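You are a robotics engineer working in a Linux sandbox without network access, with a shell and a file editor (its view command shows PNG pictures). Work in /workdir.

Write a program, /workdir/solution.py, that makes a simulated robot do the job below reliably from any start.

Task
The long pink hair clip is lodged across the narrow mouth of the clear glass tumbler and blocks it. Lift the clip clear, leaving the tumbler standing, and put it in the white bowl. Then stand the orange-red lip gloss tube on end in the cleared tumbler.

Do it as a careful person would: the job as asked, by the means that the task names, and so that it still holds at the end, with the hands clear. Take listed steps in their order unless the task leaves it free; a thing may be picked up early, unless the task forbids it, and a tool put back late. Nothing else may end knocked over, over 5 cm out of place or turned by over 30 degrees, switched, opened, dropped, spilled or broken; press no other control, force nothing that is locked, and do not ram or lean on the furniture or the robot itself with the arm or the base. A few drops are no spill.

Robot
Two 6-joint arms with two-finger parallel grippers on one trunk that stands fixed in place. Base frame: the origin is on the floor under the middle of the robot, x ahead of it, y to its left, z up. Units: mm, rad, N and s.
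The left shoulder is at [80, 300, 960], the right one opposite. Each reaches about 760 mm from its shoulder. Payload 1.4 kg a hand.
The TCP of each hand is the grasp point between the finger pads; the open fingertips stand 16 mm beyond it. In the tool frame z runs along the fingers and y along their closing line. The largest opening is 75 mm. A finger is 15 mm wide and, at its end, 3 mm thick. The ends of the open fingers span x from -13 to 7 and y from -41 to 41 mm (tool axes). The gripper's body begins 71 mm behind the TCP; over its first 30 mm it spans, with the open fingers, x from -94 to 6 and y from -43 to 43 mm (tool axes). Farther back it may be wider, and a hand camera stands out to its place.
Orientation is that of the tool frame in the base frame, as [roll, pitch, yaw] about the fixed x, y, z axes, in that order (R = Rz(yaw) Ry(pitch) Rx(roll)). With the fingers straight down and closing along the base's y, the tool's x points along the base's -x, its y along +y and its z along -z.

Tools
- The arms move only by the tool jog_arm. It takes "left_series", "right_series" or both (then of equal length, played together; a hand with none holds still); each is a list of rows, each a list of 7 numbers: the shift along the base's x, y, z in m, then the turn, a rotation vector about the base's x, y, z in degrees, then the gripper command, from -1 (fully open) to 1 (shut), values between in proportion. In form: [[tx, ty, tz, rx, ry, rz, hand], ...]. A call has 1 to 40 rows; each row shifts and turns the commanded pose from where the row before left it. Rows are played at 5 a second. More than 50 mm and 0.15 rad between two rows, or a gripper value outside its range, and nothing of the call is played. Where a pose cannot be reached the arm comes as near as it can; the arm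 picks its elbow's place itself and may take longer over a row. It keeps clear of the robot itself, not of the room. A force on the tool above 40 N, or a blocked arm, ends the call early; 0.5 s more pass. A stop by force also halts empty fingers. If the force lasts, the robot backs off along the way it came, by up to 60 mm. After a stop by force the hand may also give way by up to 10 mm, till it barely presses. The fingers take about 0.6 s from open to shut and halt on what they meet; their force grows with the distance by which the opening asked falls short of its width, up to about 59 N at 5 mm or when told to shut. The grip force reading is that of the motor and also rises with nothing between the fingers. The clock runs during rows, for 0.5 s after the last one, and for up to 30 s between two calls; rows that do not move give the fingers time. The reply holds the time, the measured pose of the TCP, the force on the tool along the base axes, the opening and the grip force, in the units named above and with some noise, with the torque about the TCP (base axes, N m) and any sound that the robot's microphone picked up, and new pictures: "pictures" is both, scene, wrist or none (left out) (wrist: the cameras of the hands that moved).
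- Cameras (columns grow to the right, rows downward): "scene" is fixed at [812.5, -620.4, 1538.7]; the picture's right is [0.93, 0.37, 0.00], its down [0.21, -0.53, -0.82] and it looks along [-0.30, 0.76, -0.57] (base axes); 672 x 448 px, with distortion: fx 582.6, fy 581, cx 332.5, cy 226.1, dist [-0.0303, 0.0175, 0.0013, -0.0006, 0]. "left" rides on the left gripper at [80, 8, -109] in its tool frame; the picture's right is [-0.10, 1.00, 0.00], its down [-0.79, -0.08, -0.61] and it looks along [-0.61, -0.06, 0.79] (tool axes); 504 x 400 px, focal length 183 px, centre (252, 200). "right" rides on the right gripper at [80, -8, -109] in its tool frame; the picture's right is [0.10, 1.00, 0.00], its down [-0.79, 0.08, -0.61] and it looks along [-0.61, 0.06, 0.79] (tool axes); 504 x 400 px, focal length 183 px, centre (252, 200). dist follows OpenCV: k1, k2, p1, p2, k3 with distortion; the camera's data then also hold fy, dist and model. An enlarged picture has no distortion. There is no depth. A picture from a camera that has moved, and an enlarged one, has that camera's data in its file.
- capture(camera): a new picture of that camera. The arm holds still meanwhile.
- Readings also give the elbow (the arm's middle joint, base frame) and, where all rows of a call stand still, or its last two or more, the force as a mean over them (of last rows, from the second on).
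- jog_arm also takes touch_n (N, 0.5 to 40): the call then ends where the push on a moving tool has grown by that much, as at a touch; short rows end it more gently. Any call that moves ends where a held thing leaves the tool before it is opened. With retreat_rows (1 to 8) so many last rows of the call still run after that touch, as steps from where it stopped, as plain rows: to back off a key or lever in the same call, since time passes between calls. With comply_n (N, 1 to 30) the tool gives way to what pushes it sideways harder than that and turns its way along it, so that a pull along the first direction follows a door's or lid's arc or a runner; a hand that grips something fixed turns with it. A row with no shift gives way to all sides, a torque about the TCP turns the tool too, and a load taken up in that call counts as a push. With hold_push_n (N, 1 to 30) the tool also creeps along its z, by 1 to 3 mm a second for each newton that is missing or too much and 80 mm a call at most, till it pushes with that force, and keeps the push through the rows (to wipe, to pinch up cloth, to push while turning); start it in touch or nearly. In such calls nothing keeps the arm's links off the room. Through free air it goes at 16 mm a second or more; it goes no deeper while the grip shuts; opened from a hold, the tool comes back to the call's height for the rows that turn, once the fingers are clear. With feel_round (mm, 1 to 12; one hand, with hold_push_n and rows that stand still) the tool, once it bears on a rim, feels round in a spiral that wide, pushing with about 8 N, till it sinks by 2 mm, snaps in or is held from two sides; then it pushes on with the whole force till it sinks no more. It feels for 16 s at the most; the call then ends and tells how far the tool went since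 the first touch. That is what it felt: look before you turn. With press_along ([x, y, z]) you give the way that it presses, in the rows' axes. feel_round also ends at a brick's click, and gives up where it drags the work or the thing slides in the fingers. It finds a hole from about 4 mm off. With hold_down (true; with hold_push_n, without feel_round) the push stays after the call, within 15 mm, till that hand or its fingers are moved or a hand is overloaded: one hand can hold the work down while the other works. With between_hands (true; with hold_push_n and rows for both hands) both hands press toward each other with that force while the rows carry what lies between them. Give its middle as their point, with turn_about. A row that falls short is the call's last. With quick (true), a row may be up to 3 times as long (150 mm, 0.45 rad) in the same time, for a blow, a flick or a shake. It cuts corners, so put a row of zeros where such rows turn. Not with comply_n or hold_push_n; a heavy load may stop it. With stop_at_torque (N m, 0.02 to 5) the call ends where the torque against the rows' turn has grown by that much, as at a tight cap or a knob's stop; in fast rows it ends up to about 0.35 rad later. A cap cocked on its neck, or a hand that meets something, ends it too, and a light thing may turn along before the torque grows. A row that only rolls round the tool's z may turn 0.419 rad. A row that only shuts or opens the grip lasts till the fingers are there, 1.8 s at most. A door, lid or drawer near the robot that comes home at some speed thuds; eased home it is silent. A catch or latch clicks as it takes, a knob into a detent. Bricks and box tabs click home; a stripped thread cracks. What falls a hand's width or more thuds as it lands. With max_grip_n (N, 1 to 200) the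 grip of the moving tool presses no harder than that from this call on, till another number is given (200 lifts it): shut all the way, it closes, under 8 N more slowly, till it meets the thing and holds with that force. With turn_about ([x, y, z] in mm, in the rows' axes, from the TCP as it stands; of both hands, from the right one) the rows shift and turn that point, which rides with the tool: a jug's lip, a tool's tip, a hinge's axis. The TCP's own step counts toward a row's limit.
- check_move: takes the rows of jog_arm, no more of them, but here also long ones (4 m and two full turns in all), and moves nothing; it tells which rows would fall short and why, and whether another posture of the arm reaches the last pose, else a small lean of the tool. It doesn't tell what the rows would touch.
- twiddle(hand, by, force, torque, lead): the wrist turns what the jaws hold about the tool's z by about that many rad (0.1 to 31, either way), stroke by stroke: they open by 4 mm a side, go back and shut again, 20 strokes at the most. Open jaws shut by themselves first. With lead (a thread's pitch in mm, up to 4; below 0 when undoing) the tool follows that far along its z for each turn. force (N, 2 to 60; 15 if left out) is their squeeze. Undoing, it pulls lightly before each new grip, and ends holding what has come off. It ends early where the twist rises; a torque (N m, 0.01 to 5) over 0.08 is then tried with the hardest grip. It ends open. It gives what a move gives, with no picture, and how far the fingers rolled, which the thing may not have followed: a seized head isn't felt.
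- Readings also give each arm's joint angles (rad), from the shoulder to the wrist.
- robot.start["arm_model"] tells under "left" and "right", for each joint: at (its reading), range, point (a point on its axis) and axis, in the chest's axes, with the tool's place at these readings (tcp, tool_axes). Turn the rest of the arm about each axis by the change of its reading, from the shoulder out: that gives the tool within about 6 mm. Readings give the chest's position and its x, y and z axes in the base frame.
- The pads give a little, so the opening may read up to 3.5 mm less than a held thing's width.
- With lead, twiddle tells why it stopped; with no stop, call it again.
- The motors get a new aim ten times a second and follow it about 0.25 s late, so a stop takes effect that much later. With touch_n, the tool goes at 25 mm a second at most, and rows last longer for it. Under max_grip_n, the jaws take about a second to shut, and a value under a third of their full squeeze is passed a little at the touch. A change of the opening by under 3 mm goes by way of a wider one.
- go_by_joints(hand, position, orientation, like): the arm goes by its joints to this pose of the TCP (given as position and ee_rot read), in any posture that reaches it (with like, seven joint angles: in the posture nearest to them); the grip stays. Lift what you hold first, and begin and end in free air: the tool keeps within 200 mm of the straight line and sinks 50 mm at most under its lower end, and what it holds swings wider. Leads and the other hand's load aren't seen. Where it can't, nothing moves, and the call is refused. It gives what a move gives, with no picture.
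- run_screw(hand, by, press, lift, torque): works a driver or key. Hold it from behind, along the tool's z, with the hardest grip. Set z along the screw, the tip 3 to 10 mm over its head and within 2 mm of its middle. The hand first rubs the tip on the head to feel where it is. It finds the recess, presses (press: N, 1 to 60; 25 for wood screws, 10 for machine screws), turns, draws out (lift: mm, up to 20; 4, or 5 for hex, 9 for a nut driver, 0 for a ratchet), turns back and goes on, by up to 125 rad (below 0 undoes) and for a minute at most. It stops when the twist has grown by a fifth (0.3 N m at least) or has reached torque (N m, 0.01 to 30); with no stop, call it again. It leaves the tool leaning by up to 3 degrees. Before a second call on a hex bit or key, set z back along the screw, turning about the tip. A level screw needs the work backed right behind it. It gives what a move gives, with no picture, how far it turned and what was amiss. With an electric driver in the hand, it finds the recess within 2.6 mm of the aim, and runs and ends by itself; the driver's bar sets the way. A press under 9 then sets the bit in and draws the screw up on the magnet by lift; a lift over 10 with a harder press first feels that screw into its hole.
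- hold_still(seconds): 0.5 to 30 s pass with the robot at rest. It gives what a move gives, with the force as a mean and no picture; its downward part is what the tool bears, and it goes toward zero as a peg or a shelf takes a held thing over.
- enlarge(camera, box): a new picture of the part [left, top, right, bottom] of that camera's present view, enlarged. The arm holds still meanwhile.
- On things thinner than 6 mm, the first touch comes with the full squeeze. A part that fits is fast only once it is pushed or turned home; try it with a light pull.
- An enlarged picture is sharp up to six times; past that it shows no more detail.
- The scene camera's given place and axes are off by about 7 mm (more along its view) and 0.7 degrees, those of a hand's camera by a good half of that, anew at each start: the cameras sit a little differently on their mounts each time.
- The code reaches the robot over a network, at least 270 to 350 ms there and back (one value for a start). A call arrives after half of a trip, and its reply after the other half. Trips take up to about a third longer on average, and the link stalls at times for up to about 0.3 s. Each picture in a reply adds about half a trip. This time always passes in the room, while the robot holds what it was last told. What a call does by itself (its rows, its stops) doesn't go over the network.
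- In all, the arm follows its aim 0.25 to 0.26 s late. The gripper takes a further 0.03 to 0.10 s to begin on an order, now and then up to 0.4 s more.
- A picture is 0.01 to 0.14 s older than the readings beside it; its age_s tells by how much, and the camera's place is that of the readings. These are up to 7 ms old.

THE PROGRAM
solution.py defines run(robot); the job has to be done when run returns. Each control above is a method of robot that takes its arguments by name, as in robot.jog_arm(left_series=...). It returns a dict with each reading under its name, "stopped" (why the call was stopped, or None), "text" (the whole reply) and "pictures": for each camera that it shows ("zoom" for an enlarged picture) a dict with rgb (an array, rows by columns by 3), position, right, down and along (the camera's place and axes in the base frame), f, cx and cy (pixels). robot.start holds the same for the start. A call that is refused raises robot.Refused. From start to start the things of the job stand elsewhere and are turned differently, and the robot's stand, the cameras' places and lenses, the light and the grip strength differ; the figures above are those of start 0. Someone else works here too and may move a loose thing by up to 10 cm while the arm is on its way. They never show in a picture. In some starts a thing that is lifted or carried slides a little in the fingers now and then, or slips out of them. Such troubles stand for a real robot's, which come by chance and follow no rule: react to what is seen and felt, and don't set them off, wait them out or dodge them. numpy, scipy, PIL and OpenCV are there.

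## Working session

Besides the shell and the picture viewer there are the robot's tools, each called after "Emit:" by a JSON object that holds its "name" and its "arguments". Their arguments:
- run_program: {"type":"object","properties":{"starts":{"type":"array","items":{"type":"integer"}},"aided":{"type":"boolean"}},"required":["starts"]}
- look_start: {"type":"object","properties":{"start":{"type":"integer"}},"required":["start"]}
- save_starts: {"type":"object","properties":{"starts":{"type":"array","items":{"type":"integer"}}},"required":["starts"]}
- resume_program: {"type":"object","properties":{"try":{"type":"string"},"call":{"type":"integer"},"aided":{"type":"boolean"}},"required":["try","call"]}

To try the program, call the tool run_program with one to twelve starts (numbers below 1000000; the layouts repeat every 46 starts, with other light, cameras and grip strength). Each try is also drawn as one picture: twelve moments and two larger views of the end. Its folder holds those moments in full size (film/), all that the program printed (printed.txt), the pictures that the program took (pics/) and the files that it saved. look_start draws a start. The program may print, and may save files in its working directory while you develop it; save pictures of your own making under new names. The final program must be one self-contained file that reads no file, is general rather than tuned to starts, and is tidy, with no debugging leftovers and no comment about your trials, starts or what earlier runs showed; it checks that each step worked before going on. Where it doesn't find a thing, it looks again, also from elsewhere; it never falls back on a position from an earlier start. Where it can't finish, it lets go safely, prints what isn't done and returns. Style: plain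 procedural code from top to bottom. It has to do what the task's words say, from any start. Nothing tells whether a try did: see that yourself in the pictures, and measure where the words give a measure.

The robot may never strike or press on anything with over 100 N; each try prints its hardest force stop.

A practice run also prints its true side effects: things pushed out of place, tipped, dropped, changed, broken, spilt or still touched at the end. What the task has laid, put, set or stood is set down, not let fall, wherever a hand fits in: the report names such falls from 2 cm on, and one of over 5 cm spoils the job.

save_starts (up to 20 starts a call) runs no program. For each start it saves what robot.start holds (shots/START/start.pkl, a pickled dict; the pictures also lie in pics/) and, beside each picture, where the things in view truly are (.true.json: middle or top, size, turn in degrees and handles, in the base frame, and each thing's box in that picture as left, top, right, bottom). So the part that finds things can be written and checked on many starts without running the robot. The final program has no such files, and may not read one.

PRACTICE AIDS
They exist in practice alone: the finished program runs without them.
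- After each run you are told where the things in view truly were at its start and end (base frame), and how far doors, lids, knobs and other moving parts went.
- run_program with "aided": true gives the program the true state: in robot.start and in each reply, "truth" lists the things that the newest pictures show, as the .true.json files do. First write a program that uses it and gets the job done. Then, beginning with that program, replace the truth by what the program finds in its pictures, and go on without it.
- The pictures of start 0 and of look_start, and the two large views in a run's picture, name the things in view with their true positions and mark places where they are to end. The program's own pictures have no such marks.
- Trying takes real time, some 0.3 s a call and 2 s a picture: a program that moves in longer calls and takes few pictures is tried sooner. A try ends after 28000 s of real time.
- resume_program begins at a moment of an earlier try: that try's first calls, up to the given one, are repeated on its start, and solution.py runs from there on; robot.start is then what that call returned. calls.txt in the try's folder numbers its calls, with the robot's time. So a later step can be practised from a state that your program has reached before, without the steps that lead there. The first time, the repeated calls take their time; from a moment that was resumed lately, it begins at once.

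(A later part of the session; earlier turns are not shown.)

```bash
cd /workdir && ls && wc -l src/* && cat src/10_head.py src/20_geom.py src/30_vision.py
```

```text
ana.py
build.py
dev
ed.py
errfit.py
fits.py
kin.py
mont.py
pics
reach.py
replay.py
runs
shots
solution.py
src
start0
t1.py
t2.py
t3.py
t4.py
t5.py
t6.py
t7.py
t8.py
tab.py
v
vlib.py
   22 src/10_head.py
  104 src/20_geom.py
  274 src/30_vision.py
   68 src/35_search.py
  236 src/40_arm.py
  145 src/50_look.py
  180 src/55_find.py
  196 src/60_plan.py
  198 src/70_act.py
 1423 total
"""Lift the hair clip off the tumbler, lay it in the bowl, stand the lip gloss in the tumbler.

Poses are 4 x 4 matrices in the base frame, in mm. The pose of a thing has its origin in the
middle of its underside; z points up through it, and y runs along the clip.
"""
import itertools

import cv2
import numpy as np
from scipy.spatial import KDTree
from scipy.spatial.transform import Rotation

COUNTER = 820.0
WORK_AREA = ((440.0, 920.0), (-330.0, 560.0))
UP = np.array([0.0, 0.0, 1.0])

TUMBLER_RADIUS, TUMBLER_HEIGHT, TUMBLER_FLOOR = 38.3, 92.0, 12.0
BOWL_RADIUS, BOWL_HEIGHT, BOWL_FLOOR = 51.5, 46.0, 5.0
TUBE_RADIUS, TUBE_LENGTH, TUBE_FOOT = 14.0, 118.0, 22.0
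GOALS = {"clip": "bowl", "tube": "tumbler"}


# ---------------------------------------------------------------- geometry

def make_pose(position=(0, 0, 0), rotation=np.eye(3)):
    position, rotation = np.asarray(position, float), np.asarray(rotation, float)
    pose = np.zeros(np.broadcast_shapes(position.shape[:-1], rotation.shape[:-2]) + (4, 4))
    pose[..., :3, :3], pose[..., :3, 3], pose[..., 3, 3] = rotation, position, 1.0
    return pose


def turn(axes, degrees):
    """Rotation matrix or matrices from Euler angles."""
    return Rotation.from_euler(axes, degrees, degrees=True).as_matrix()


def twist(degrees):
    """Rotation matrix or matrices from a rotation vector."""
    return Rotation.from_rotvec(degrees, degrees=True).as_matrix()


def place(pose, points):
    """Points given in a pose's own frame, in the frame around it."""
    points = np.asarray(points, float)
    if points.ndim == 1:
        return pose[..., :3, :3] @ points + pose[..., :3, 3]
    return points @ np.swapaxes(pose[..., :3, :3], -1, -2) + pose[..., None, :3, 3]


def shifted(pose, shift):
    return make_pose(pose[..., :3, 3] + shift, pose[..., :3, :3])


def nudged(pose, change, pivot=(0, 0, 0)):
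    """The pose shifted by change[:3] and turned by change[3:6] about one of its own points."""
    rotation = twist(change[3:6]) @ pose[:3, :3]
    return make_pose(place(pose, pivot) + change[:3] - rotation @ pivot, rotation)


def difference(start, end):
    """Shift (mm) and rotation vector (degrees) that lead from one pose to the other."""
    spin = Rotation.from_matrix(end[:3, :3] @ start[:3, :3].T).as_rotvec(degrees=True)
    return end[:3, 3] - start[:3, 3], spin


def length(vector):
    return np.linalg.norm(vector, axis=-1)


def lean(pose):
    """Angle between a pose's z and the vertical, in degrees."""
    return np.degrees(np.arccos(np.clip(pose[..., 2, 2], -1, 1)))


def grid(*values):
    """All combinations of the values, one to a row."""
    return np.stack(np.meshgrid(*values, indexing="ij"), -1).reshape(-1, len(values)).astype(float)


def circle(radius, height, count=32):
    angle = np.arange(count) * 2 * np.pi / count
    return np.column_stack([radius * np.cos(angle), radius * np.sin(angle), np.full(count, height)])


def arch(side, rise, opened, count=13):
    """Middle line of one of the clip's two combs, from the hinge to the free end."""
    t = np.linspace(0, 1, count)
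    line = np.column_stack([np.full(count, side), -88 * t, rise * np.sin(np.pi * t)])
    return line @ turn("x", -opened).T + (0, 43.6, 6)


def comb(line, radius=4.8):
    """Points round a comb's back and down its teeth to the plate."""
    along = np.gradient(line, axis=0)
    normal = np.cross(along / length(along)[:, None], (1, 0, 0))
    rings = [line + c[0] * np.array([1, 0, 0]) + c[1] * normal for c in circle(radius, 0, 10)]
    return np.vstack(rings + [[(line[0, 0], -38, 2), (line[0, 0], 38, 2)]])


def finger(levels, across=(0, 1), through=(0, 1)):
    """Points of the finger on the tool's +y side, its pad at y = 0, at these values of z."""
    stations = (-62, -50, -37, -20, -10, 0, 10, 15.5)
    thickness = np.interp(levels, stations, (24, 22, 17.7, 10.6, 7.5, 5, 3, 2.2))
    edge = np.interp(levels, stations, (-93, -62, -48, -35, -26, -17.5, -8.5, -3.5))
    return np.array([(7 + a * (e - 7), b * t, z) for z, t, e in zip(levels, thickness, edge)
                     for a in across for b in through])


def finger_pair(points, opening):
    """Both fingers' points in the tool frame, for one opening or for many."""
    points = points + np.multiply.outer(opening, [[0, 0.5, 0]])
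    return np.concatenate([points, points * (1, -1, 1)], -2)


# What the cameras see of each thing, as convex parts, and the middle of that.
OUTLINES = {
    "clip": [grid((-10.9, 10.9), np.linspace(-45.7, 45.7, 19), (0.3, 2.3)),
             comb(arch(-4.6, 7.9, 0.0)), comb(arch(4.6, 18.8, 10.5))],
    "tube": [np.vstack([circle(r, z) for r, z in ((12.9, TUBE_FOOT), (13.65, 110), (13.5, 113),
                                                  (12, 115.5), (8.5, 117.2), (5, TUBE_LENGTH))])],
    "bowl": [circle(BOWL_RADIUS, BOWL_HEIGHT - 0.5, 64)],
    "tumbler": [circle(TUMBLER_RADIUS, TUMBLER_HEIGHT - 1, 64)],
}
MIDDLES = {"clip": (0, 0, 14), "tube": (0, 0, 70), "bowl": (0, 0, 45.5), "tumbler": (0, 0, 91)}


# ---------------------------------------------------------------- pictures

def camera_pose(picture):
    axes = np.column_stack([picture["right"], picture["down"], picture["along"]])
    return make_pose(picture["position"], Rotation.from_matrix(axes).as_matrix())


def make_camera(picture, pose=None):
    height, width = picture["rgb"].shape[:2]
    return {"pose": camera_pose(picture) if pose is None else pose,
            "focal": np.array([picture["f"], picture.get("fy", picture["f"])], float),
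            "centre": np.array([picture["cx"], picture["cy"]], float) - 0.5,
            "dist": np.asarray(picture.get("dist", np.zeros(5)), float),
            "size": np.array([width, height])}


def project(camera, points):
    """Pixel of each point."""
    local = (np.asarray(points, float) - camera["pose"][:3, 3]) @ camera["pose"][:3, :3]
    flat = local[..., :2] / np.maximum(local[..., 2:], 5.0)
    if camera["dist"].any():
        r2 = np.minimum((flat ** 2).sum(-1, keepdims=True), 1.5)
        flat = flat * (1 + camera["dist"][0] * r2 + camera["dist"][1] * r2 ** 2)
    return flat * camera["focal"] + camera["centre"]


def back_project(camera, pixel, height):
    """The point at the given height that shows at a pixel."""
    flat = (np.asarray(pixel, float) - camera["centre"]) / camera["focal"]
    r2 = flat @ flat
    flat = flat / (1 + camera["dist"][0] * r2 + camera["dist"][1] * r2 ** 2)
    ray, eye = camera["pose"][:3, :3] @ (*flat, 1.0), camera["pose"][:3, 3]
    return eye + ray * (eye[2] - height) / max(-ray[2], 1e-3)


def in_picture(camera, points):
    pixels = project(camera, points)
    ahead = (points - camera["pose"][:3, 3]) @ camera["pose"][:3, 2] > 10
    return ahead & np.all((pixels >= 0) & (pixels <= camera["size"] - 1), axis=-1)


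def pixels_per_mm(camera, point):
    return camera["focal"][0] / max((point - camera["pose"][:3, 3]) @ camera["pose"][:3, 2], 30.0)


def sample(image, pixels):
    pixels = np.asarray(pixels, np.float32)
    rows = pixels.reshape(pixels.shape[0], -1, 2)
    values = cv2.remap(image, rows, None, cv2.INTER_LINEAR, borderMode=cv2.BORDER_REPLICATE)
    return values.reshape(pixels.shape[:-1] + image.shape[2:])


def make_view(picture, pose, greys):
    """A camera with its picture as hue, saturation and value, the counter being grey of value 1.

    greys gathers the colours in which this camera has shown the counter so far.
    """
    view = make_camera(picture, pose)
    rgb = cv2.GaussianBlur(np.asarray(picture["rgb"], np.float32), (0, 0), 0.8)
    spots = grid(np.arange(520, 900, 6), np.arange(-300, 500, 6), [COUNTER])
    spots = spots[in_picture(view, spots) & (length(spots - pose[:3, 3]) < 2.5 * (pose[2, 3] - COUNTER))]
    colours = sample(rgb, project(view, spots)) if len(spots) > 200 else rgb[::8, ::8].reshape(-1, 3)
    colours = colours[(np.ptp(colours, axis=1) < 0.27 * colours.max(1)) & (colours.max(1) > 72)]
    grey = np.median(colours, 0) if len(colours) > 20 else np.full(3, 100.0)
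    if len(spots) > 200 and len(colours) > 100:
        greys.append(grey)
    rgb = (rgb / np.mean(greys or [grey], 0)).astype(np.float32)
    hue, saturation, value = cv2.split(cv2.cvtColor(rgb, cv2.COLOR_RGB2HSV))
    view.update(hue=(hue + 180) % 360 - 180, saturation=saturation, value=value, colour=rgb)
    view["rgb"] = picture["rgb"]  # DEBUG
    return view


def disc(radius):
    size = 2 * max(1, int(round(radius))) + 1
    return cv2.getStructuringElement(cv2.MORPH_ELLIPSE, (size, size))


def colour_mask(view, name):
    hue, saturation, value = view["hue"], view["saturation"], view["value"]
    if name == "tube":
        mask = (hue > -3) & (hue < 34) & (saturation > 0.5) & (value > 0.3)
    else:
        mask = (hue > -11) & (hue < 20) & (saturation > 0.21) & (value > 0.3)
        mask &= saturation < np.where(value > 0.9, 0.56, 0.7)
    return mask.astype(np.uint8)


def silhouette(view, parts, pose):
    mask = np.zeros(view["size"][::-1], np.uint8)
    for part in parts:
        pixels = np.clip(project(view, place(pose, part)), -4000, 4000)
        cv2.fillConvexPoly(mask, cv2.convexHull(np.round(pixels).astype(np.int32)), 1)
    return mask


def outline_distance(view, parts, pose, pixels):
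    """How far each pixel lies outside the outline of the parts; negative inside."""
    nearest = np.full(len(pixels), np.inf)
    for part in parts:
        corners = project(view, place(pose, part))
        hull = corners[cv2.convexHull(corners.astype(np.float32), returnPoints=False).ravel()]
        edge = np.roll(hull, -1, 0) - hull
        normal = edge[:, ::-1] * (1, -1) / (length(edge)[:, None] + 1e-9)
        nearest = np.minimum(nearest, (pixels @ normal.T - (hull * normal).sum(1)).max(1))
    return nearest


def fit(misfit, spread, start=0.0, scales=(6, 4, 2.5, 1.5, 1, 0.7, 0.7, 0.7, 0.7)):
    """Robust least squares: the values, each within about its spread, that make misfit small."""
    spread = np.asarray(spread, float)
    values = np.zeros(len(spread)) + start
    for scale in scales:
        miss = misfit(values)
        slope = np.column_stack([(misfit(values + step) - miss) / 0.05
                                 for step in np.eye(len(spread)) * 0.05])
        weight = 60 / len(miss) / (scale ** 2 + miss ** 2) / (1 + (miss / (3 * scale)) ** 2)
        normal = slope.T @ (slope * weight[:, None]) + np.diag(spread ** -2)
        values = values - np.linalg.solve(normal, slope.T @ (weight * miss) + values / spread ** 2)
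    return values


def mask_edge(view, mask, hidden):
    """Pixels along the outer edge of a mask, without those at the border and the hidden ones."""
    contours = cv2.findContours(mask, cv2.RETR_EXTERNAL, cv2.CHAIN_APPROX_NONE)[0]
    pixels = np.vstack([np.zeros((0, 2), int)] + [contour[:, 0] for contour in contours])
    inside = np.all((pixels > 1) & (pixels < view["size"] - 2), axis=1)
    return pixels[inside & (hidden[pixels[:, 1], pixels[:, 0]] == 0)]


def thinned(pixels, count):
    return pixels[::max(1, len(pixels) // count)]


def distance_from(mask):
    return cv2.distanceTransform((mask == 0).astype(np.uint8), cv2.DIST_L2, 5)


def coloured_patch(view, name, pose, slack):
    """The thing's colour within slack mm of where the thing is expected.

    Gives its mask, the mask of what is too dark to tell, and the pixels of its sharp outer edge.
    """
    scale = pixels_per_mm(view, place(pose, MIDDLES[name]))
    beyond = distance_from(silhouette(view, OUTLINES[name], pose)) > slack * scale
    mask = cv2.morphologyEx(colour_mask(view, name), cv2.MORPH_OPEN, disc(0.4 * scale))
    mask = cv2.morphologyEx(mask * ~beyond, cv2.MORPH_CLOSE, disc(1.5 * scale))
    mask = cv2.morphologyEx(mask, cv2.MORPH_OPEN, disc(1.2 * scale))
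    if mask.any():
        labels = cv2.connectedComponents((distance_from(mask) < 8 * scale).astype(np.uint8))[1]
        cluster = labels == np.bincount(labels[mask > 0]).argmax()
        mask, beyond = mask * cluster, beyond | (distance_from(~cluster) > 10.5 * scale)
    dark = ((view["value"] < 0.5) & (mask == 0)).astype(np.uint8)
    dark = cv2.morphologyEx(dark, cv2.MORPH_OPEN, disc(1.3 * scale))
    dark = cv2.dilate(dark, disc(1 + 0.8 * scale))
    contrast = cv2.morphologyEx(view["colour"], cv2.MORPH_GRADIENT, disc(1 + 0.4 * scale))
    unsure = dark | cv2.dilate(beyond.astype(np.uint8), disc(1)) | (length(contrast) < 0.22)
    return mask, dark, mask_edge(view, mask, unsure)


def ring_normals(pixels):
    tangent = np.roll(pixels, -1, 0) - np.roll(pixels, 1, 0)
    normal = tangent[:, ::-1] * (1, -1) / (length(tangent)[:, None] + 1e-9)
    return normal * np.sign(((pixels - pixels.mean(0)) * normal).sum())


def rim_edge(view, name, pose, slack):
    """Pixels on the bowl's pale rim or the tumbler's dark one within slack mm, and its middle."""
    middle, eye = place(pose, MIDDLES[name]), view["pose"][:3, 3]
    full_scale = pixels_per_mm(view, middle)
    shrink = min(1.0, 1.6 / full_scale)
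    scale = full_scale * shrink
    image = cv2.resize(view["colour"].min(2), None, fx=shrink, fy=shrink, interpolation=cv2.INTER_AREA)
    image = cv2.GaussianBlur(np.log(image + 0.25), (0, 0), 0.65 * scale)

    def derivative(dx, dy):
        return cv2.Sobel(image, cv2.CV_32F, dx, dy) * scale ** (dx + dy) / (8, 4)[dx + dy - 1]

    ways = circle(1, 0, 24)[:, :2]
    if name == "bowl":
        gx, gy = derivative(1, 0), derivative(0, 1)
        maps = [(-x * gx - y * gy - 0.5 * abs(y * gx - x * gy)) / 0.09 for x, y in ways]
    else:
        xx, xy, yy = derivative(2, 0), derivative(1, 1), derivative(0, 2)
        across = [x * x * xx + 2 * x * y * xy + y * y * yy for x, y in ways]
        maps = [(bend - abs(xx + yy - bend)) / 0.16 for bend in across]
    maps = [np.clip(answer, 0, None).astype(np.float32) for answer in maps]

    reach = int(slack * scale)
    lenient = [cv2.dilate(np.minimum(answer, 1), disc(1)) for answer in maps]
    close = length(middle - eye) < 600
    sideways = np.cross(middle - eye, UP) / length(np.cross(middle - eye, UP))
    best = (-1, None)
    for farther, tipped in grid(np.arange(-4, 5) * 0.025 if close else (-0.025, 0, 0.025),
                                np.arange(-6, 7, 2) if close else (-2, 0, 2)):
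        trial = nudged(pose, np.r_[farther * (middle - eye), tipped * sideways], MIDDLES[name])
        ring = (project(view, place(trial, OUTLINES[name][0])) + 0.5) * shrink - 0.5
        votes = np.zeros((2 * reach + 1, 2 * reach + 1), np.float32)
        for (u, v), way in zip(np.round(ring).astype(int) - reach,
                               (ring_normals(ring) @ ways.T).argmax(1)):
            part = lenient[way][max(v, 0):max(v + len(votes), 0), max(u, 0):max(u + len(votes), 0)]
            votes[max(-v, 0):, max(-u, 0):][:part.shape[0], :part.shape[1]] += part
        _, score, _, offset = cv2.minMaxLoc(cv2.GaussianBlur(votes, (3, 3), 0))
        if score > best[0]:
            best = (score, ring + offset - reach)

    ring, found = best[1], []
    steps = np.linspace(-2, 2, 21) * scale
    for pixel, normal in zip(ring, ring_normals(ring)):
        line = pixel + steps[:, None] * normal
        band = line[:, None] + np.linspace(-1, 1, 5)[:, None] * scale * normal[::-1] * (1, -1)
        answer = sample(maps[(ways @ normal).argmax()], band).mean(1)
        if answer.max() > 0.45 and np.all((pixel > 2) & (pixel < np.array(image.shape[::-1]) - 3)):
            found.append((line[answer.argmax()] + 0.5) / shrink - 0.5)
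    return np.reshape(found, (-1, 2)), (ring.mean(0) + 0.5) / shrink - 0.5


def centroid(mask):
    moments = cv2.moments(mask, True)
    return np.array([moments["m10"], moments["m01"]]) / max(moments["m00"], 1)


def match(view, name, guesses, slack, spread):
    """Fit a thing to a picture from each guess. Gives the best pose and how well it fits, 0 to 1."""
    parts, middle = OUTLINES[name], MIDDLES[name]
    scale = pixels_per_mm(view, place(guesses[0], middle))
    coloured = name in GOALS
    spread = np.array([*spread, 0.3 if coloured else 0.05])
    if coloured:
        mask, dark, edge = coloured_patch(view, name, guesses[0], slack)
    else:
        edge, rim_middle = rim_edge(view, name, guesses[0], slack)
    if len(edge) < 20:
        debug_match(view, name, guesses[0], edge, 0)  # DEBUG
        return guesses[0], 0.0
    edge_tree = KDTree(edge)

    def centred(guess):
        if coloured:
            offset = centroid(mask) - centroid(silhouette(view, parts, guess) * (1 - dark))
        else:
            offset = rim_middle - project(view, place(guess, parts[0])).mean(0)
        aim = project(view, place(guess, middle)) + offset
        return fit(lambda change: (project(view, place(guess, middle) + change[:3]) - aim) / scale,
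                   spread, scales=(30, 10, 3))

    def agreement(pose):
        if not coloured:
            misses = outline_distance(view, parts, pose, edge) / scale
            return np.exp(-0.5 * misses ** 2).sum() / len(parts[0])
        shape = silhouette(view, parts, pose)
        misses = edge_tree.query(mask_edge(view, shape, dark))[0] / (1.2 * scale)
        shown = (shape > 0) & (dark == 0)
        filled = mask[shown].sum() / (shown.sum() + 1)
        return np.exp(-0.5 * misses ** 2).sum() / max(len(misses), 90 * scale) * min(1, filled / 0.6)

    def refine(guess, start, count, **options):
        def misfit(change):
            pose = nudged(guess, change, middle)
            return outline_distance(view, parts, pose, thinned(edge, count)) / scale - change[6]

        change = fit(misfit, spread, start, **options)
        far_fetched = 0.002 * ((change / spread)[:6] ** 2).sum()
        return agreement(nudged(guess, change, middle)) - far_fetched, guess, change

    trials = [(guess, centred(guess)) for guess in guesses] + [(guesses[0], 0.0)] * coloured
    if len(trials) > 3:
        rough = [refine(*trial, 90, scales=(6, 4, 2.5, 1.5, 1)) for trial in trials]
        trials = [result[1:] for result in sorted(rough, key=lambda result: -result[0])[:3]]
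    quality, guess, change = max((refine(*trial, 260) for trial in trials), key=lambda result: result[0])
    debug_match(view, name, nudged(guess, change, middle), thinned(edge, 260), quality)  # DEBUG
    return nudged(guess, change, middle), float(quality)
```

```bash
cd /workdir && cat src/35_search.py src/40_arm.py src/50_look.py
```

```text
def match_fingers(view, tool, opening):
    """The hand camera's pose in the tool frame, from the outline of the dark fingers, and the fit."""
    mount = np.linalg.inv(tool) @ view["pose"]
    view = dict(view, pose=mount)
    parts = [half for levels in ((15.5, 0), (8, -12), (-4, -22), (-16, -50))
             for half in np.split(finger_pair(finger(levels), opening), 2)]
    scale = pixels_per_mm(view, np.zeros(3))
    inside = silhouette(view, parts, np.eye(4))
    level = 0.6 * np.median(view["value"][inside > 0]) + 0.4 * np.median(view["value"][inside == 0])
    mask = (cv2.GaussianBlur(view["value"], (0, 0), 0.4 * scale) < level).astype(np.uint8)
    mask = cv2.morphologyEx(mask, cv2.MORPH_OPEN, disc(0.7 * scale))
    beyond = distance_from(silhouette(view, parts[:6], np.eye(4))) > 9 * scale
    pixels = thinned(mask_edge(view, mask, beyond), 400)
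    if len(pixels) < 60:
        return mount, 0.0

    def misfit(change):
        moved = dict(view, pose=nudged(mount, change))
        return outline_distance(moved, parts, np.eye(4), pixels) / scale - change[6]

    change = fit(misfit, (3, 3, 3, 0.3, 0.3, 0.3, 0.15))
    quality = float(np.exp(-0.5 * misfit(change) ** 2).mean())
    debug_match(dict(view, pose=nudged(mount, change)), "fingers", np.eye(4), pixels, quality, parts)  # DEBUG
    return nudged(mount, change), quality


def in_work_area(point):
    return all(low < value < high for value, (low, high) in zip(point, WORK_AREA))


def coloured_spots(view, name, height):
    """Points at the given height where a blob of the thing's colour and size shows, best first."""
    mask = cv2.morphologyEx(colour_mask(view, name), cv2.MORPH_CLOSE, disc(1))
    mask = cv2.morphologyEx(mask, cv2.MORPH_OPEN, disc(1))
    count, labels, stats, middles = cv2.connectedComponentsWithStats(mask)
    spots = []
    for label in range(1, count):
        point = back_project(view, middles[label], height)
        area = stats[label, cv2.CC_STAT_AREA] / pixels_per_mm(view, point) ** 2
        if in_work_area(point) and 250 < area < 6000:
            hue, saturation, value = (np.median(view[key][labels == label])
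                                      for key in ("hue", "saturation", "value"))
            odd = (abs(np.log(area / 2000)) + abs(hue - 6) / 10 + 2 * max(0, 0.9 - value)
                   + abs(saturation - (0.74 if name == "tube" else 0.33)) / 0.15)
            spots.append((odd, point))
    return [point for odd, point in sorted(spots, key=lambda spot: spot[0]) if odd < 3.5]


def pale_round_spots(view, count=3):
    """Points at the height of the bowl's rim where a pale disc of its size shows, best first."""
    pitch = 2.0
    xs, ys = (np.arange(low - 60, high + 60, pitch) for low, high in WORK_AREA)
    points = grid(xs, ys, [COUNTER + BOWL_HEIGHT]).reshape(len(xs), len(ys), 3)
    image = np.log(sample(view["colour"].min(2), project(view, points)) + 0.25)
    image = cv2.GaussianBlur(image, (3, 3), 0)
    shown = in_picture(view, points)
    votes = np.zeros(image.shape)
    for way in circle(1 / pitch, 0, 40)[:, :2]:
        inner, outer = (np.roll(image, -np.round(way * (BOWL_RADIUS + out)).astype(int), (0, 1))
                        for out in (-2, 5))
        votes += np.clip(inner - outer, -0.15, 0.15) * shown
    spots = []
    for _ in range(count):
        spots.append(points[np.unravel_index(votes.argmax(), votes.shape)])
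        votes[length(points - spots[-1]) < 45] = -np.inf
    return [spot for spot in spots if in_work_area(spot)]


# ---------------------------------------------------------------- the arms

SIDES = {"left": 1.0, "right": -1.0}
OTHER = {"left": "right", "right": "left"}
SHOULDER_AHEAD, UPPER_ARM, FOREARM, WRIST = 20.0, 264.0, 252.3, 74.0
WRIST_IN_TOOL = (-44.0, 0.0, -166.4)
FINGERS_DOWN = np.diag([-1.0, 1.0, -1.0])
WIDEST = 75.0


def arm_base(hand):
    return np.array([60.0, 300.0 * SIDES[hand], 960.0])


def bearing(hand, point):
    """Direction of a point from the arm's base, in degrees."""
    x, y = np.asarray(point)[:2] - arm_base(hand)[:2]
    return np.degrees(np.arctan2(y, x))


def pointing(heading, tilt):
    """Tool rotation with the fingers leaning from straight down by tilt, toward the heading."""
    return turn("ZY", np.stack(np.broadcast_arrays(heading, -np.asarray(tilt)), -1)) @ FINGERS_DOWN


def joints_for(hand, pose):
    """Swing, upper arm's rise, elbow's bend, wrist's pitch, wrist's yaw and roll, in degrees."""
    x, y, height = np.moveaxis(place(pose, WRIST_IN_TOOL) - arm_base(hand), -1, 0)
    swing = np.arctan2(y, x)
    out = np.stack([np.cos(swing), np.sin(swing), 0 * swing], -1)
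    tool_x, tool_z = pose[..., :3, 0], pose[..., :3, 2]
    pitch = np.arctan2(tool_z[..., 2], (tool_z * out).sum(-1))
    yaw = np.arcsin(np.clip((tool_z * np.cross(UP, out)).sum(-1), -1, 1))
    under = out * np.sin(pitch)[..., None] - UP * np.cos(pitch)[..., None]
    roll = np.arctan2((np.cross(under, tool_x) * tool_z).sum(-1), (under * tool_x).sum(-1))
    ahead = np.hypot(x, y) - SHOULDER_AHEAD - WRIST * np.cos(pitch)
    above = height - WRIST * np.sin(pitch)
    cosine = (ahead ** 2 + above ** 2 - UPPER_ARM ** 2 - FOREARM ** 2) / (2 * UPPER_ARM * FOREARM)
    bend = np.arccos(np.clip(cosine, -1, 1))
    rise = (np.arctan2(above, ahead)
            + np.arctan2(FOREARM * np.sin(bend), UPPER_ARM + FOREARM * np.cos(bend)))
    return np.degrees(np.stack([swing, rise, bend, rise - bend - pitch, yaw, roll], -1))


def pose_for(hand, joints):
    swing, rise, bend, wrist, yaw, roll = np.moveaxis(joints, -1, 0)
    slopes = np.radians([rise, rise - bend, rise - bend - wrist])
    ahead = SHOULDER_AHEAD + np.tensordot((UPPER_ARM, FOREARM, WRIST), np.cos(slopes), 1)
    above = np.tensordot((UPPER_ARM, FOREARM, WRIST), np.sin(slopes), 1)
    centre = np.stack([ahead * np.cos(np.radians(swing)), ahead * np.sin(np.radians(swing)), above], -1)
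    rotation = pointing(swing, 90 + rise - bend - wrist) @ turn("XZ", np.stack([-yaw, roll], -1))
    return make_pose(arm_base(hand) + centre - rotation @ WRIST_IN_TOOL, rotation)


def shortfall(value, wanted, least):
    """A cost: 0 from wanted upward, 1 at least, and infinite below that."""
    return np.where(value < least, np.inf, np.clip((wanted - value) / (wanted - least), 0, 1) ** 2)


def strain(hand, poses):
    """A cost that grows as the poses bring the arm's joints near their ends."""
    _, rise, bend, wrist, yaw, roll = np.moveaxis(joints_for(hand, poses), -1, 0)
    return (2 * shortfall(bend, 34, 12) + shortfall(-bend, -135, -150) + shortfall(-rise, -115, -135)
            + shortfall(-abs(wrist - 13.8), -72, -84) + shortfall(-abs(yaw), -68, -82)
            + shortfall(-abs(roll), -100, -114))


def with_offsets(hand, poses, offsets):
    """The poses that the tool takes if the joints stand off by these degrees."""
    joints = joints_for(hand, poses)
    return pose_for(hand, joints + offsets) @ np.linalg.inv(pose_for(hand, joints)) @ poses


# ---------------------------------------------------------------- clearance

FINGER_POINTS = np.vstack([finger((15.5, 11, 6, 1, -4, -10, -16), (0, 0.33, 0.67, 1)),
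                           finger((-23, -31, -40, -50, -62), (0, 0.3, 1))])
# Balls (x, y, z, radius in the tool frame) round the gripper's body, its motors and its camera.
BODY_BALLS = np.vstack([grid((-6, -32, -58, -84), (-32, 0, 32), [-76], [15]),
                        grid([-44], [0], (-105, -135, -165), [33]), [(-105, 0, -166, 45)],
                        grid((5, 25, 45, 65), [0], [-120], [11]), grid([86], (-7, 7), [-117], [17])])
SOLIDS = {
    "clip": np.vstack([OUTLINES["clip"][0][::2], OUTLINES["clip"][1][::3], OUTLINES["clip"][2][::2]]),
    "tube": np.vstack([circle(TUBE_RADIUS, z, 8) for z in np.linspace(0, TUBE_LENGTH, 12)]),
}
# Middle line of each vessel's wall as (radius, height), and half of its thickness.
WALLS = {
    "tumbler": (np.array([(0, TUMBLER_FLOOR - 1.7), (33.5, TUMBLER_FLOOR - 1.7),
                          (TUMBLER_RADIUS, TUMBLER_HEIGHT - 1.7)]), 1.7),
    "bowl": (np.array([(0, 3), (27, 3), (40, 16), (47.5, 31), (50, BOWL_HEIGHT - 2)]), 2.0),
    "tube": (np.array([(0, 8), (0, TUBE_LENGTH - 12)]), TUBE_RADIUS),
}


def distance_to(name, pose, points):
    """Distance of points from the surface of a thing."""
    local = (points - pose[:3, 3]) @ pose[:3, :3]
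    if name == "clip":
        return length(np.maximum(abs(local - (0, 0, 18)) - (6, 41, 13), 0)) - 5
    line, half = WALLS[name]
    radius, height = np.hypot(local[..., 0], local[..., 1]), local[..., 2]
    nearest = np.inf
    for (r, z), (dr, dz) in zip(line, np.diff(line, axis=0)):
        t = np.clip(((radius - r) * dr + (height - z) * dz) / (dr * dr + dz * dz), 0, 1)
        nearest = np.minimum(nearest, (radius - r - t * dr) ** 2 + (height - z - t * dz) ** 2)
    return np.sqrt(nearest) - half


def gap(job, points, without=(), radii=0.0):
    """Least distance of each set of points from the counter and the things on it."""
    nearest = points[..., 2] - COUNTER + (np.inf if "counter" in without else 0)
    for name, pose in job["things"].items():
        if name not in without:
            nearest = np.minimum(nearest, distance_to(name, pose, points))
    return (nearest - radii).min(-1)


def body_gap(job, hand, poses):
    """Least distance of the hand behind its fingers from the things and from the other hand."""
    balls = place(poses, BODY_BALLS[:, :3])
    other = place(tool_pose(job, OTHER[hand]), (-20, 0, -100))
    return np.minimum(gap(job, balls, radii=BODY_BALLS[:, 3]),
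                      (length(balls - other) - BODY_BALLS[:, 3]).min(-1) - 150)


def posture_cost(job, hand, poses):
    """A cost for poses that strain the arm, crowd the hand's body or swing it out to the wall."""
    cost = strain(hand, poses)
    fine = np.isfinite(cost)
    outmost = (place(poses[fine], BODY_BALLS[:, :3])[..., 1] * SIDES[hand] + BODY_BALLS[:, 3]).max(-1)
    cost[fine] += (3 * shortfall(body_gap(job, hand, poses[fine]), 22, 6)
                   + 4 * shortfall(-outmost, -470, -590))
    return cost


def free_room(job, hand, poses):
    """Least distance of the whole hand, and of what it holds, from everything else."""
    points = finger_pair(FINGER_POINTS, job["reading"][hand + "_grip_width"])
    if job["held"][hand]:
        name, in_hand = job["held"][hand]
        points = np.vstack([points, place(in_hand, SOLIDS[name])])
    return np.minimum(body_gap(job, hand, poses), gap(job, place(poses, points)))


# ---------------------------------------------------------------- moving

def read_pose(job, hand):
    reading = job["reading"]
    rotation = Rotation.from_euler("xyz", reading[hand + "_ee_rot"]).as_matrix()
    return make_pose(reading[hand + "_position"], rotation)


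def tool_pose(job, hand):
    """The tool's pose: the reading, corrected by what the hand's camera has shown."""
    return with_offsets(hand, read_pose(job, hand), job["offsets"][hand])


def jog(job, hand, steps, **options):
    """Play steps of (mm, degrees) with the hand's present grip. False if the robot stopped them."""
    grip = float(np.clip(1 - 2 * job["opening"][hand] / WIDEST, -1, 1))
    rows = [[*(step[:3] / 1000).tolist(), *step[3:].tolist(), grip] for step in np.array(steps, float)]
    for first in range(0, len(rows), 40):
        job["reading"] = job["robot"].jog_arm(**{hand + "_series": rows[first:first + 40]}, **options)
        if job["reading"]["stopped"]:
            print(f"The {hand} arm was stopped: {job['reading']['stopped']}")
            return False
    return True


def set_opening(job, hand, opening, **options):
    job["opening"][hand] = opening
    return jog(job, hand, [np.zeros(6)], **options)


def eased(start, end, pace):
    """Fractions of the way between two poses, slow at both ends, in steps of about pace mm."""
    shift, spin = difference(start, end)
    count = int(np.ceil(max(length(shift), 4 * length(spin), 0.1) / pace))
    return (1 - np.cos(np.pi * np.arange(1, count + 1) / count)) / 2


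def glide(job, hand, goal, pace=12.0):
    """Go straight to a pose."""
    start = tool_pose(job, hand)
    shares = np.diff(eased(start, goal, pace), prepend=0)
    return jog(job, hand, np.outer(shares, np.concatenate(difference(start, goal))))


def settle(job, hand, goal, within=1.5, tries=3):
    """Take out what the soft joints have left of the way."""
    for _ in range(tries):
        shift, spin = difference(tool_pose(job, hand), goal)
        if length(shift) < within and length(spin) < within:
            break
        if not glide(job, hand, goal, 6.0):
            return False
    return True


def route(hand, stations):
    """Poses along a way that leads through these sets of joint angles."""
    legs = [pose_for(hand, stations[0])[None]]
    for start, end in itertools.pairwise(stations):
        if abs(end - start).max() > 0.01:
            count = int(np.ceil(abs((end - start) * (1, 1, 0.6, 0.5, 0.45, 0.4)).max() / 2.2)) + 1
            shares = (1 - np.cos(np.pi * np.arange(1, count + 1) / count)) / 2
            legs.append(pose_for(hand, start + np.outer(shares, end - start)))
    return np.concatenate(legs)


def travel(job, hand, goal):
    """Go to a pose, raising the arm on the way by as much as it takes to pass over everything."""
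    start, end = joints_for(hand, tool_pose(job, hand)), joints_for(hand, goal)
    ends = free_room(job, hand, pose_for(hand, np.array([start, end])))

    def raised(joints, degrees):
        return joints + (0, degrees, 0, np.clip(94 - joints[3], 0, degrees), 0, 0)

    best = (np.inf, None)
    for first, second in sorted(itertools.product((0, 4, 8, 13, 19), repeat=2), key=sum):
        if first + second >= best[0]:
            break
        poses = route(hand, [start, raised(start, first), raised(end, second), end])
        gone = [length(poses[:, :3, 3] - poses[index, :3, 3]) for index in (0, -1)]
        wanted = np.minimum(28, np.minimum(ends[0] + 0.2 * gone[0], ends[1] + 0.2 * gone[1]) - 2)
        cost = first + second + 4 * max(0, (wanted - free_room(job, hand, poses)).max())
        if cost < best[0]:
            best = (cost, poses)
    steps = []
    for before, after in itertools.pairwise(with_offsets(hand, best[1], -job["offsets"][hand])):
        step = np.concatenate(difference(before, after))
        pieces = int(max(length(step[:3]) / 42, length(step[3:]) / 8)) + 1
        steps += [step / pieces] * pieces
    return jog(job, hand, steps)


# ---------------------------------------------------------------- looking

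def middle_of(job, name):
    return place(job["things"][name], MIDDLES[name])


def enlarged(job, source, camera, points, margin):
    """An enlarged picture round the points, with margin mm to spare; None if they are out of view."""
    if in_picture(camera, points).mean() < 0.2:
        return None
    pixels = np.clip(project(camera, points), 0, camera["size"])
    spare = margin * pixels_per_mm(camera, points.mean(0))
    half = camera["size"] * np.clip(((np.ptp(pixels, axis=0) / 2 + spare) / camera["size"]).max(),
                                    1 / 12, 0.499)
    centre = np.clip((pixels.min(0) + pixels.max(0)) / 2, half + 0.01, camera["size"] - half - 0.01)
    box = np.r_[centre - half, centre + half].tolist()
    return job["robot"].enlarge(camera=source, box=box)["pictures"]["zoom"]


def scene_view(job, points=None, margin=0.0):
    """A new view from the fixed camera: all of it, or the part round some points."""
    first = job["robot"].start["pictures"]["scene"]
    pose = shifted(camera_pose(first), job["scene shift"])
    if points is None:
        picture = job["robot"].capture(camera="scene")["pictures"]["scene"]
    else:
        picture = enlarged(job, "scene", make_camera(first, pose), points, margin)
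    return picture and make_view(picture, pose, job["greys"]["scene"])


def hand_view(job, hand, points=None, margin=0.0):
    """A new view from a hand's camera: all of it, or the part round some points."""
    pose = tool_pose(job, hand) @ job["mounts"][hand]
    if points is None:
        picture = job["robot"].capture(camera=hand)["pictures"][hand]
    else:
        camera = make_camera(job["robot"].start["pictures"][hand], pose)
        picture = enlarged(job, hand, camera, points, margin)
    return picture and make_view(picture, pose, job["greys"][hand])


def outline_of(name, pose):
    return place(pose, np.vstack(OUTLINES[name]))


def upright(name, pose):
    """The same thing stood straight, with its middle and its heading kept."""
    heading = np.degrees(np.arctan2(-pose[0, 1], pose[1, 1]))
    return make_pose(place(pose, MIDDLES[name]) - MIDDLES[name], turn("z", heading))


def support_of(name, pose):
    """Height of the level surface on which the thing stands upright; None if it lies or leans."""
    levels = (COUNTER, COUNTER + (TUMBLER_HEIGHT if name == "clip" else 0))
    level = min(levels, key=lambda height: abs(height - pose[2, 3]))
    return level if lean(pose) < 11 and abs(level - pose[2, 3]) < 30 else None


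def note_sighting(job, source, name, pose):
    """Keep a sighting of a standing thing, and work out anew how far off arms and fixed camera are."""
    middle = place(pose, MIDDLES[name])
    earlier = [sighting for sighting in job["sightings"] if sighting["name"] == name]
    seasoned = sum(sighting["source"] == source for sighting in job["sightings"])
    allowed = 14 if source == "scene" or seasoned > 1 else 30 if seasoned else 65
    if earlier and length(middle[:2] - job["sites"][earlier[-1]["site"]]) < allowed:
        site = earlier[-1]["site"]
    else:
        site = len(job["sites"])
        job["sites"].append(middle[:2])
    sighting = {"source": source, "name": name, "site": site, "level": support_of(name, pose)}
    if source == "scene":
        sighting["seen"] = middle - job["scene shift"]
    else:
        sighting.update(read=read_pose(job, source), seen=np.linalg.inv(tool_pose(job, source)) @ pose)
    job["sightings"].append(sighting)
    calibrate(job)


def calibrate(job):
    """Fit the joints' offsets and the fixed camera's shift to all the sightings."""
    spread = np.r_[np.tile((0.8, 1.5, 1.5, 2, 2, 2.5), 2), 15, 15]

    def misfit(values):
        offsets, sites = dict(zip(SIDES, values[:12].reshape(2, 6))), values[14:].reshape(-1, 2)
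        misses = [values[:14] / spread]
        for sighting in job["sightings"]:
            source, name, site = sighting["source"], sighting["name"], sites[sighting["site"]]
            if source == "scene":
                misses.append((sighting["seen"][:2] + values[12:14] - site) / 3.5)
                continue
            tool = with_offsets(source, sighting["read"], offsets[source])
            pose = tool @ sighting["seen"]
            middle = place(pose, MIDDLES[name])
            miss = middle - (*site, sighting["level"] + MIDDLES[name][2])
            ray = middle - place(tool, job["mounts"][source][:3, 3])
            miss = miss - 0.4 * ray * (miss @ ray) / (ray @ ray)
            doubt = np.radians({"clip": 3.5, "tube": 1.8}.get(name, 1.2))
            misses += [miss / (1.5 + 0.006 * length(ray)), pose[:2, 2] / doubt]
        return np.concatenate(misses)

    values = np.r_[job["offsets"]["left"], job["offsets"]["right"], job["scene shift"][:2],
                   np.ravel(job["sites"])]
    miss = misfit(values)
    slope = np.column_stack([misfit(values + step) - miss for step in np.eye(len(values)) * 0.1]) / 0.1
    weight = np.ones(len(miss))
    for _ in range(5):
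        change = np.linalg.lstsq(slope * weight[:, None], -miss * weight, rcond=None)[0]
        weight[14:] = (1 + ((miss + slope @ change)[14:] / 2.5) ** 2) ** -0.5
    values = values + change
    for name in job["things"]:
        sites = [sighting["site"] for sighting in job["sightings"] if sighting["name"] == name]
        drift = change[14:].reshape(-1, 2)[sites[-1]] if sites else change[12:14]
        job["things"][name] = shifted(job["things"][name], (*drift, 0))
    job["offsets"] = dict(zip(SIDES, values[:12].reshape(2, 6)))
    job["scene shift"], job["sites"] = np.r_[values[12:14], 0], list(values[14:].reshape(-1, 2))


def accept(job, source, name, pose, learn=True):
    """Take a pose seen by a camera as the place of the thing."""
    if support_of(name, pose) is not None and not in_vessel(job, name, pose):
        if learn and source == "scene":
            unshifted = shifted(pose, -job["scene shift"])
            note_sighting(job, source, name, pose)
            pose = shifted(unshifted, job["scene shift"])
        elif learn:
            in_tool = np.linalg.inv(tool_pose(job, source)) @ pose
            note_sighting(job, source, name, pose)
            pose = tool_pose(job, source) @ in_tool
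        pose = upright(name, pose)
    job["things"][name] = pose
    debug_thing(job, source, name)  # DEBUG


def in_vessel(job, name, pose):
    """The name of the vessel that holds the clip or the tube at this pose, if any."""
    if name in SOLIDS:
        points = place(pose, SOLIDS[name])
        for vessel, radius, height in (("bowl", BOWL_RADIUS - 22, BOWL_HEIGHT - 3),
                                       ("tumbler", TUMBLER_RADIUS - 3, TUMBLER_HEIGHT - 30)):
            if (vessel in job["things"] and points[:, 2].min() < job["things"][vessel][2, 3] + height
                    and length(points.mean(0)[:2] - job["things"][vessel][:2, 3]) < radius):
                return vessel
    return None
```

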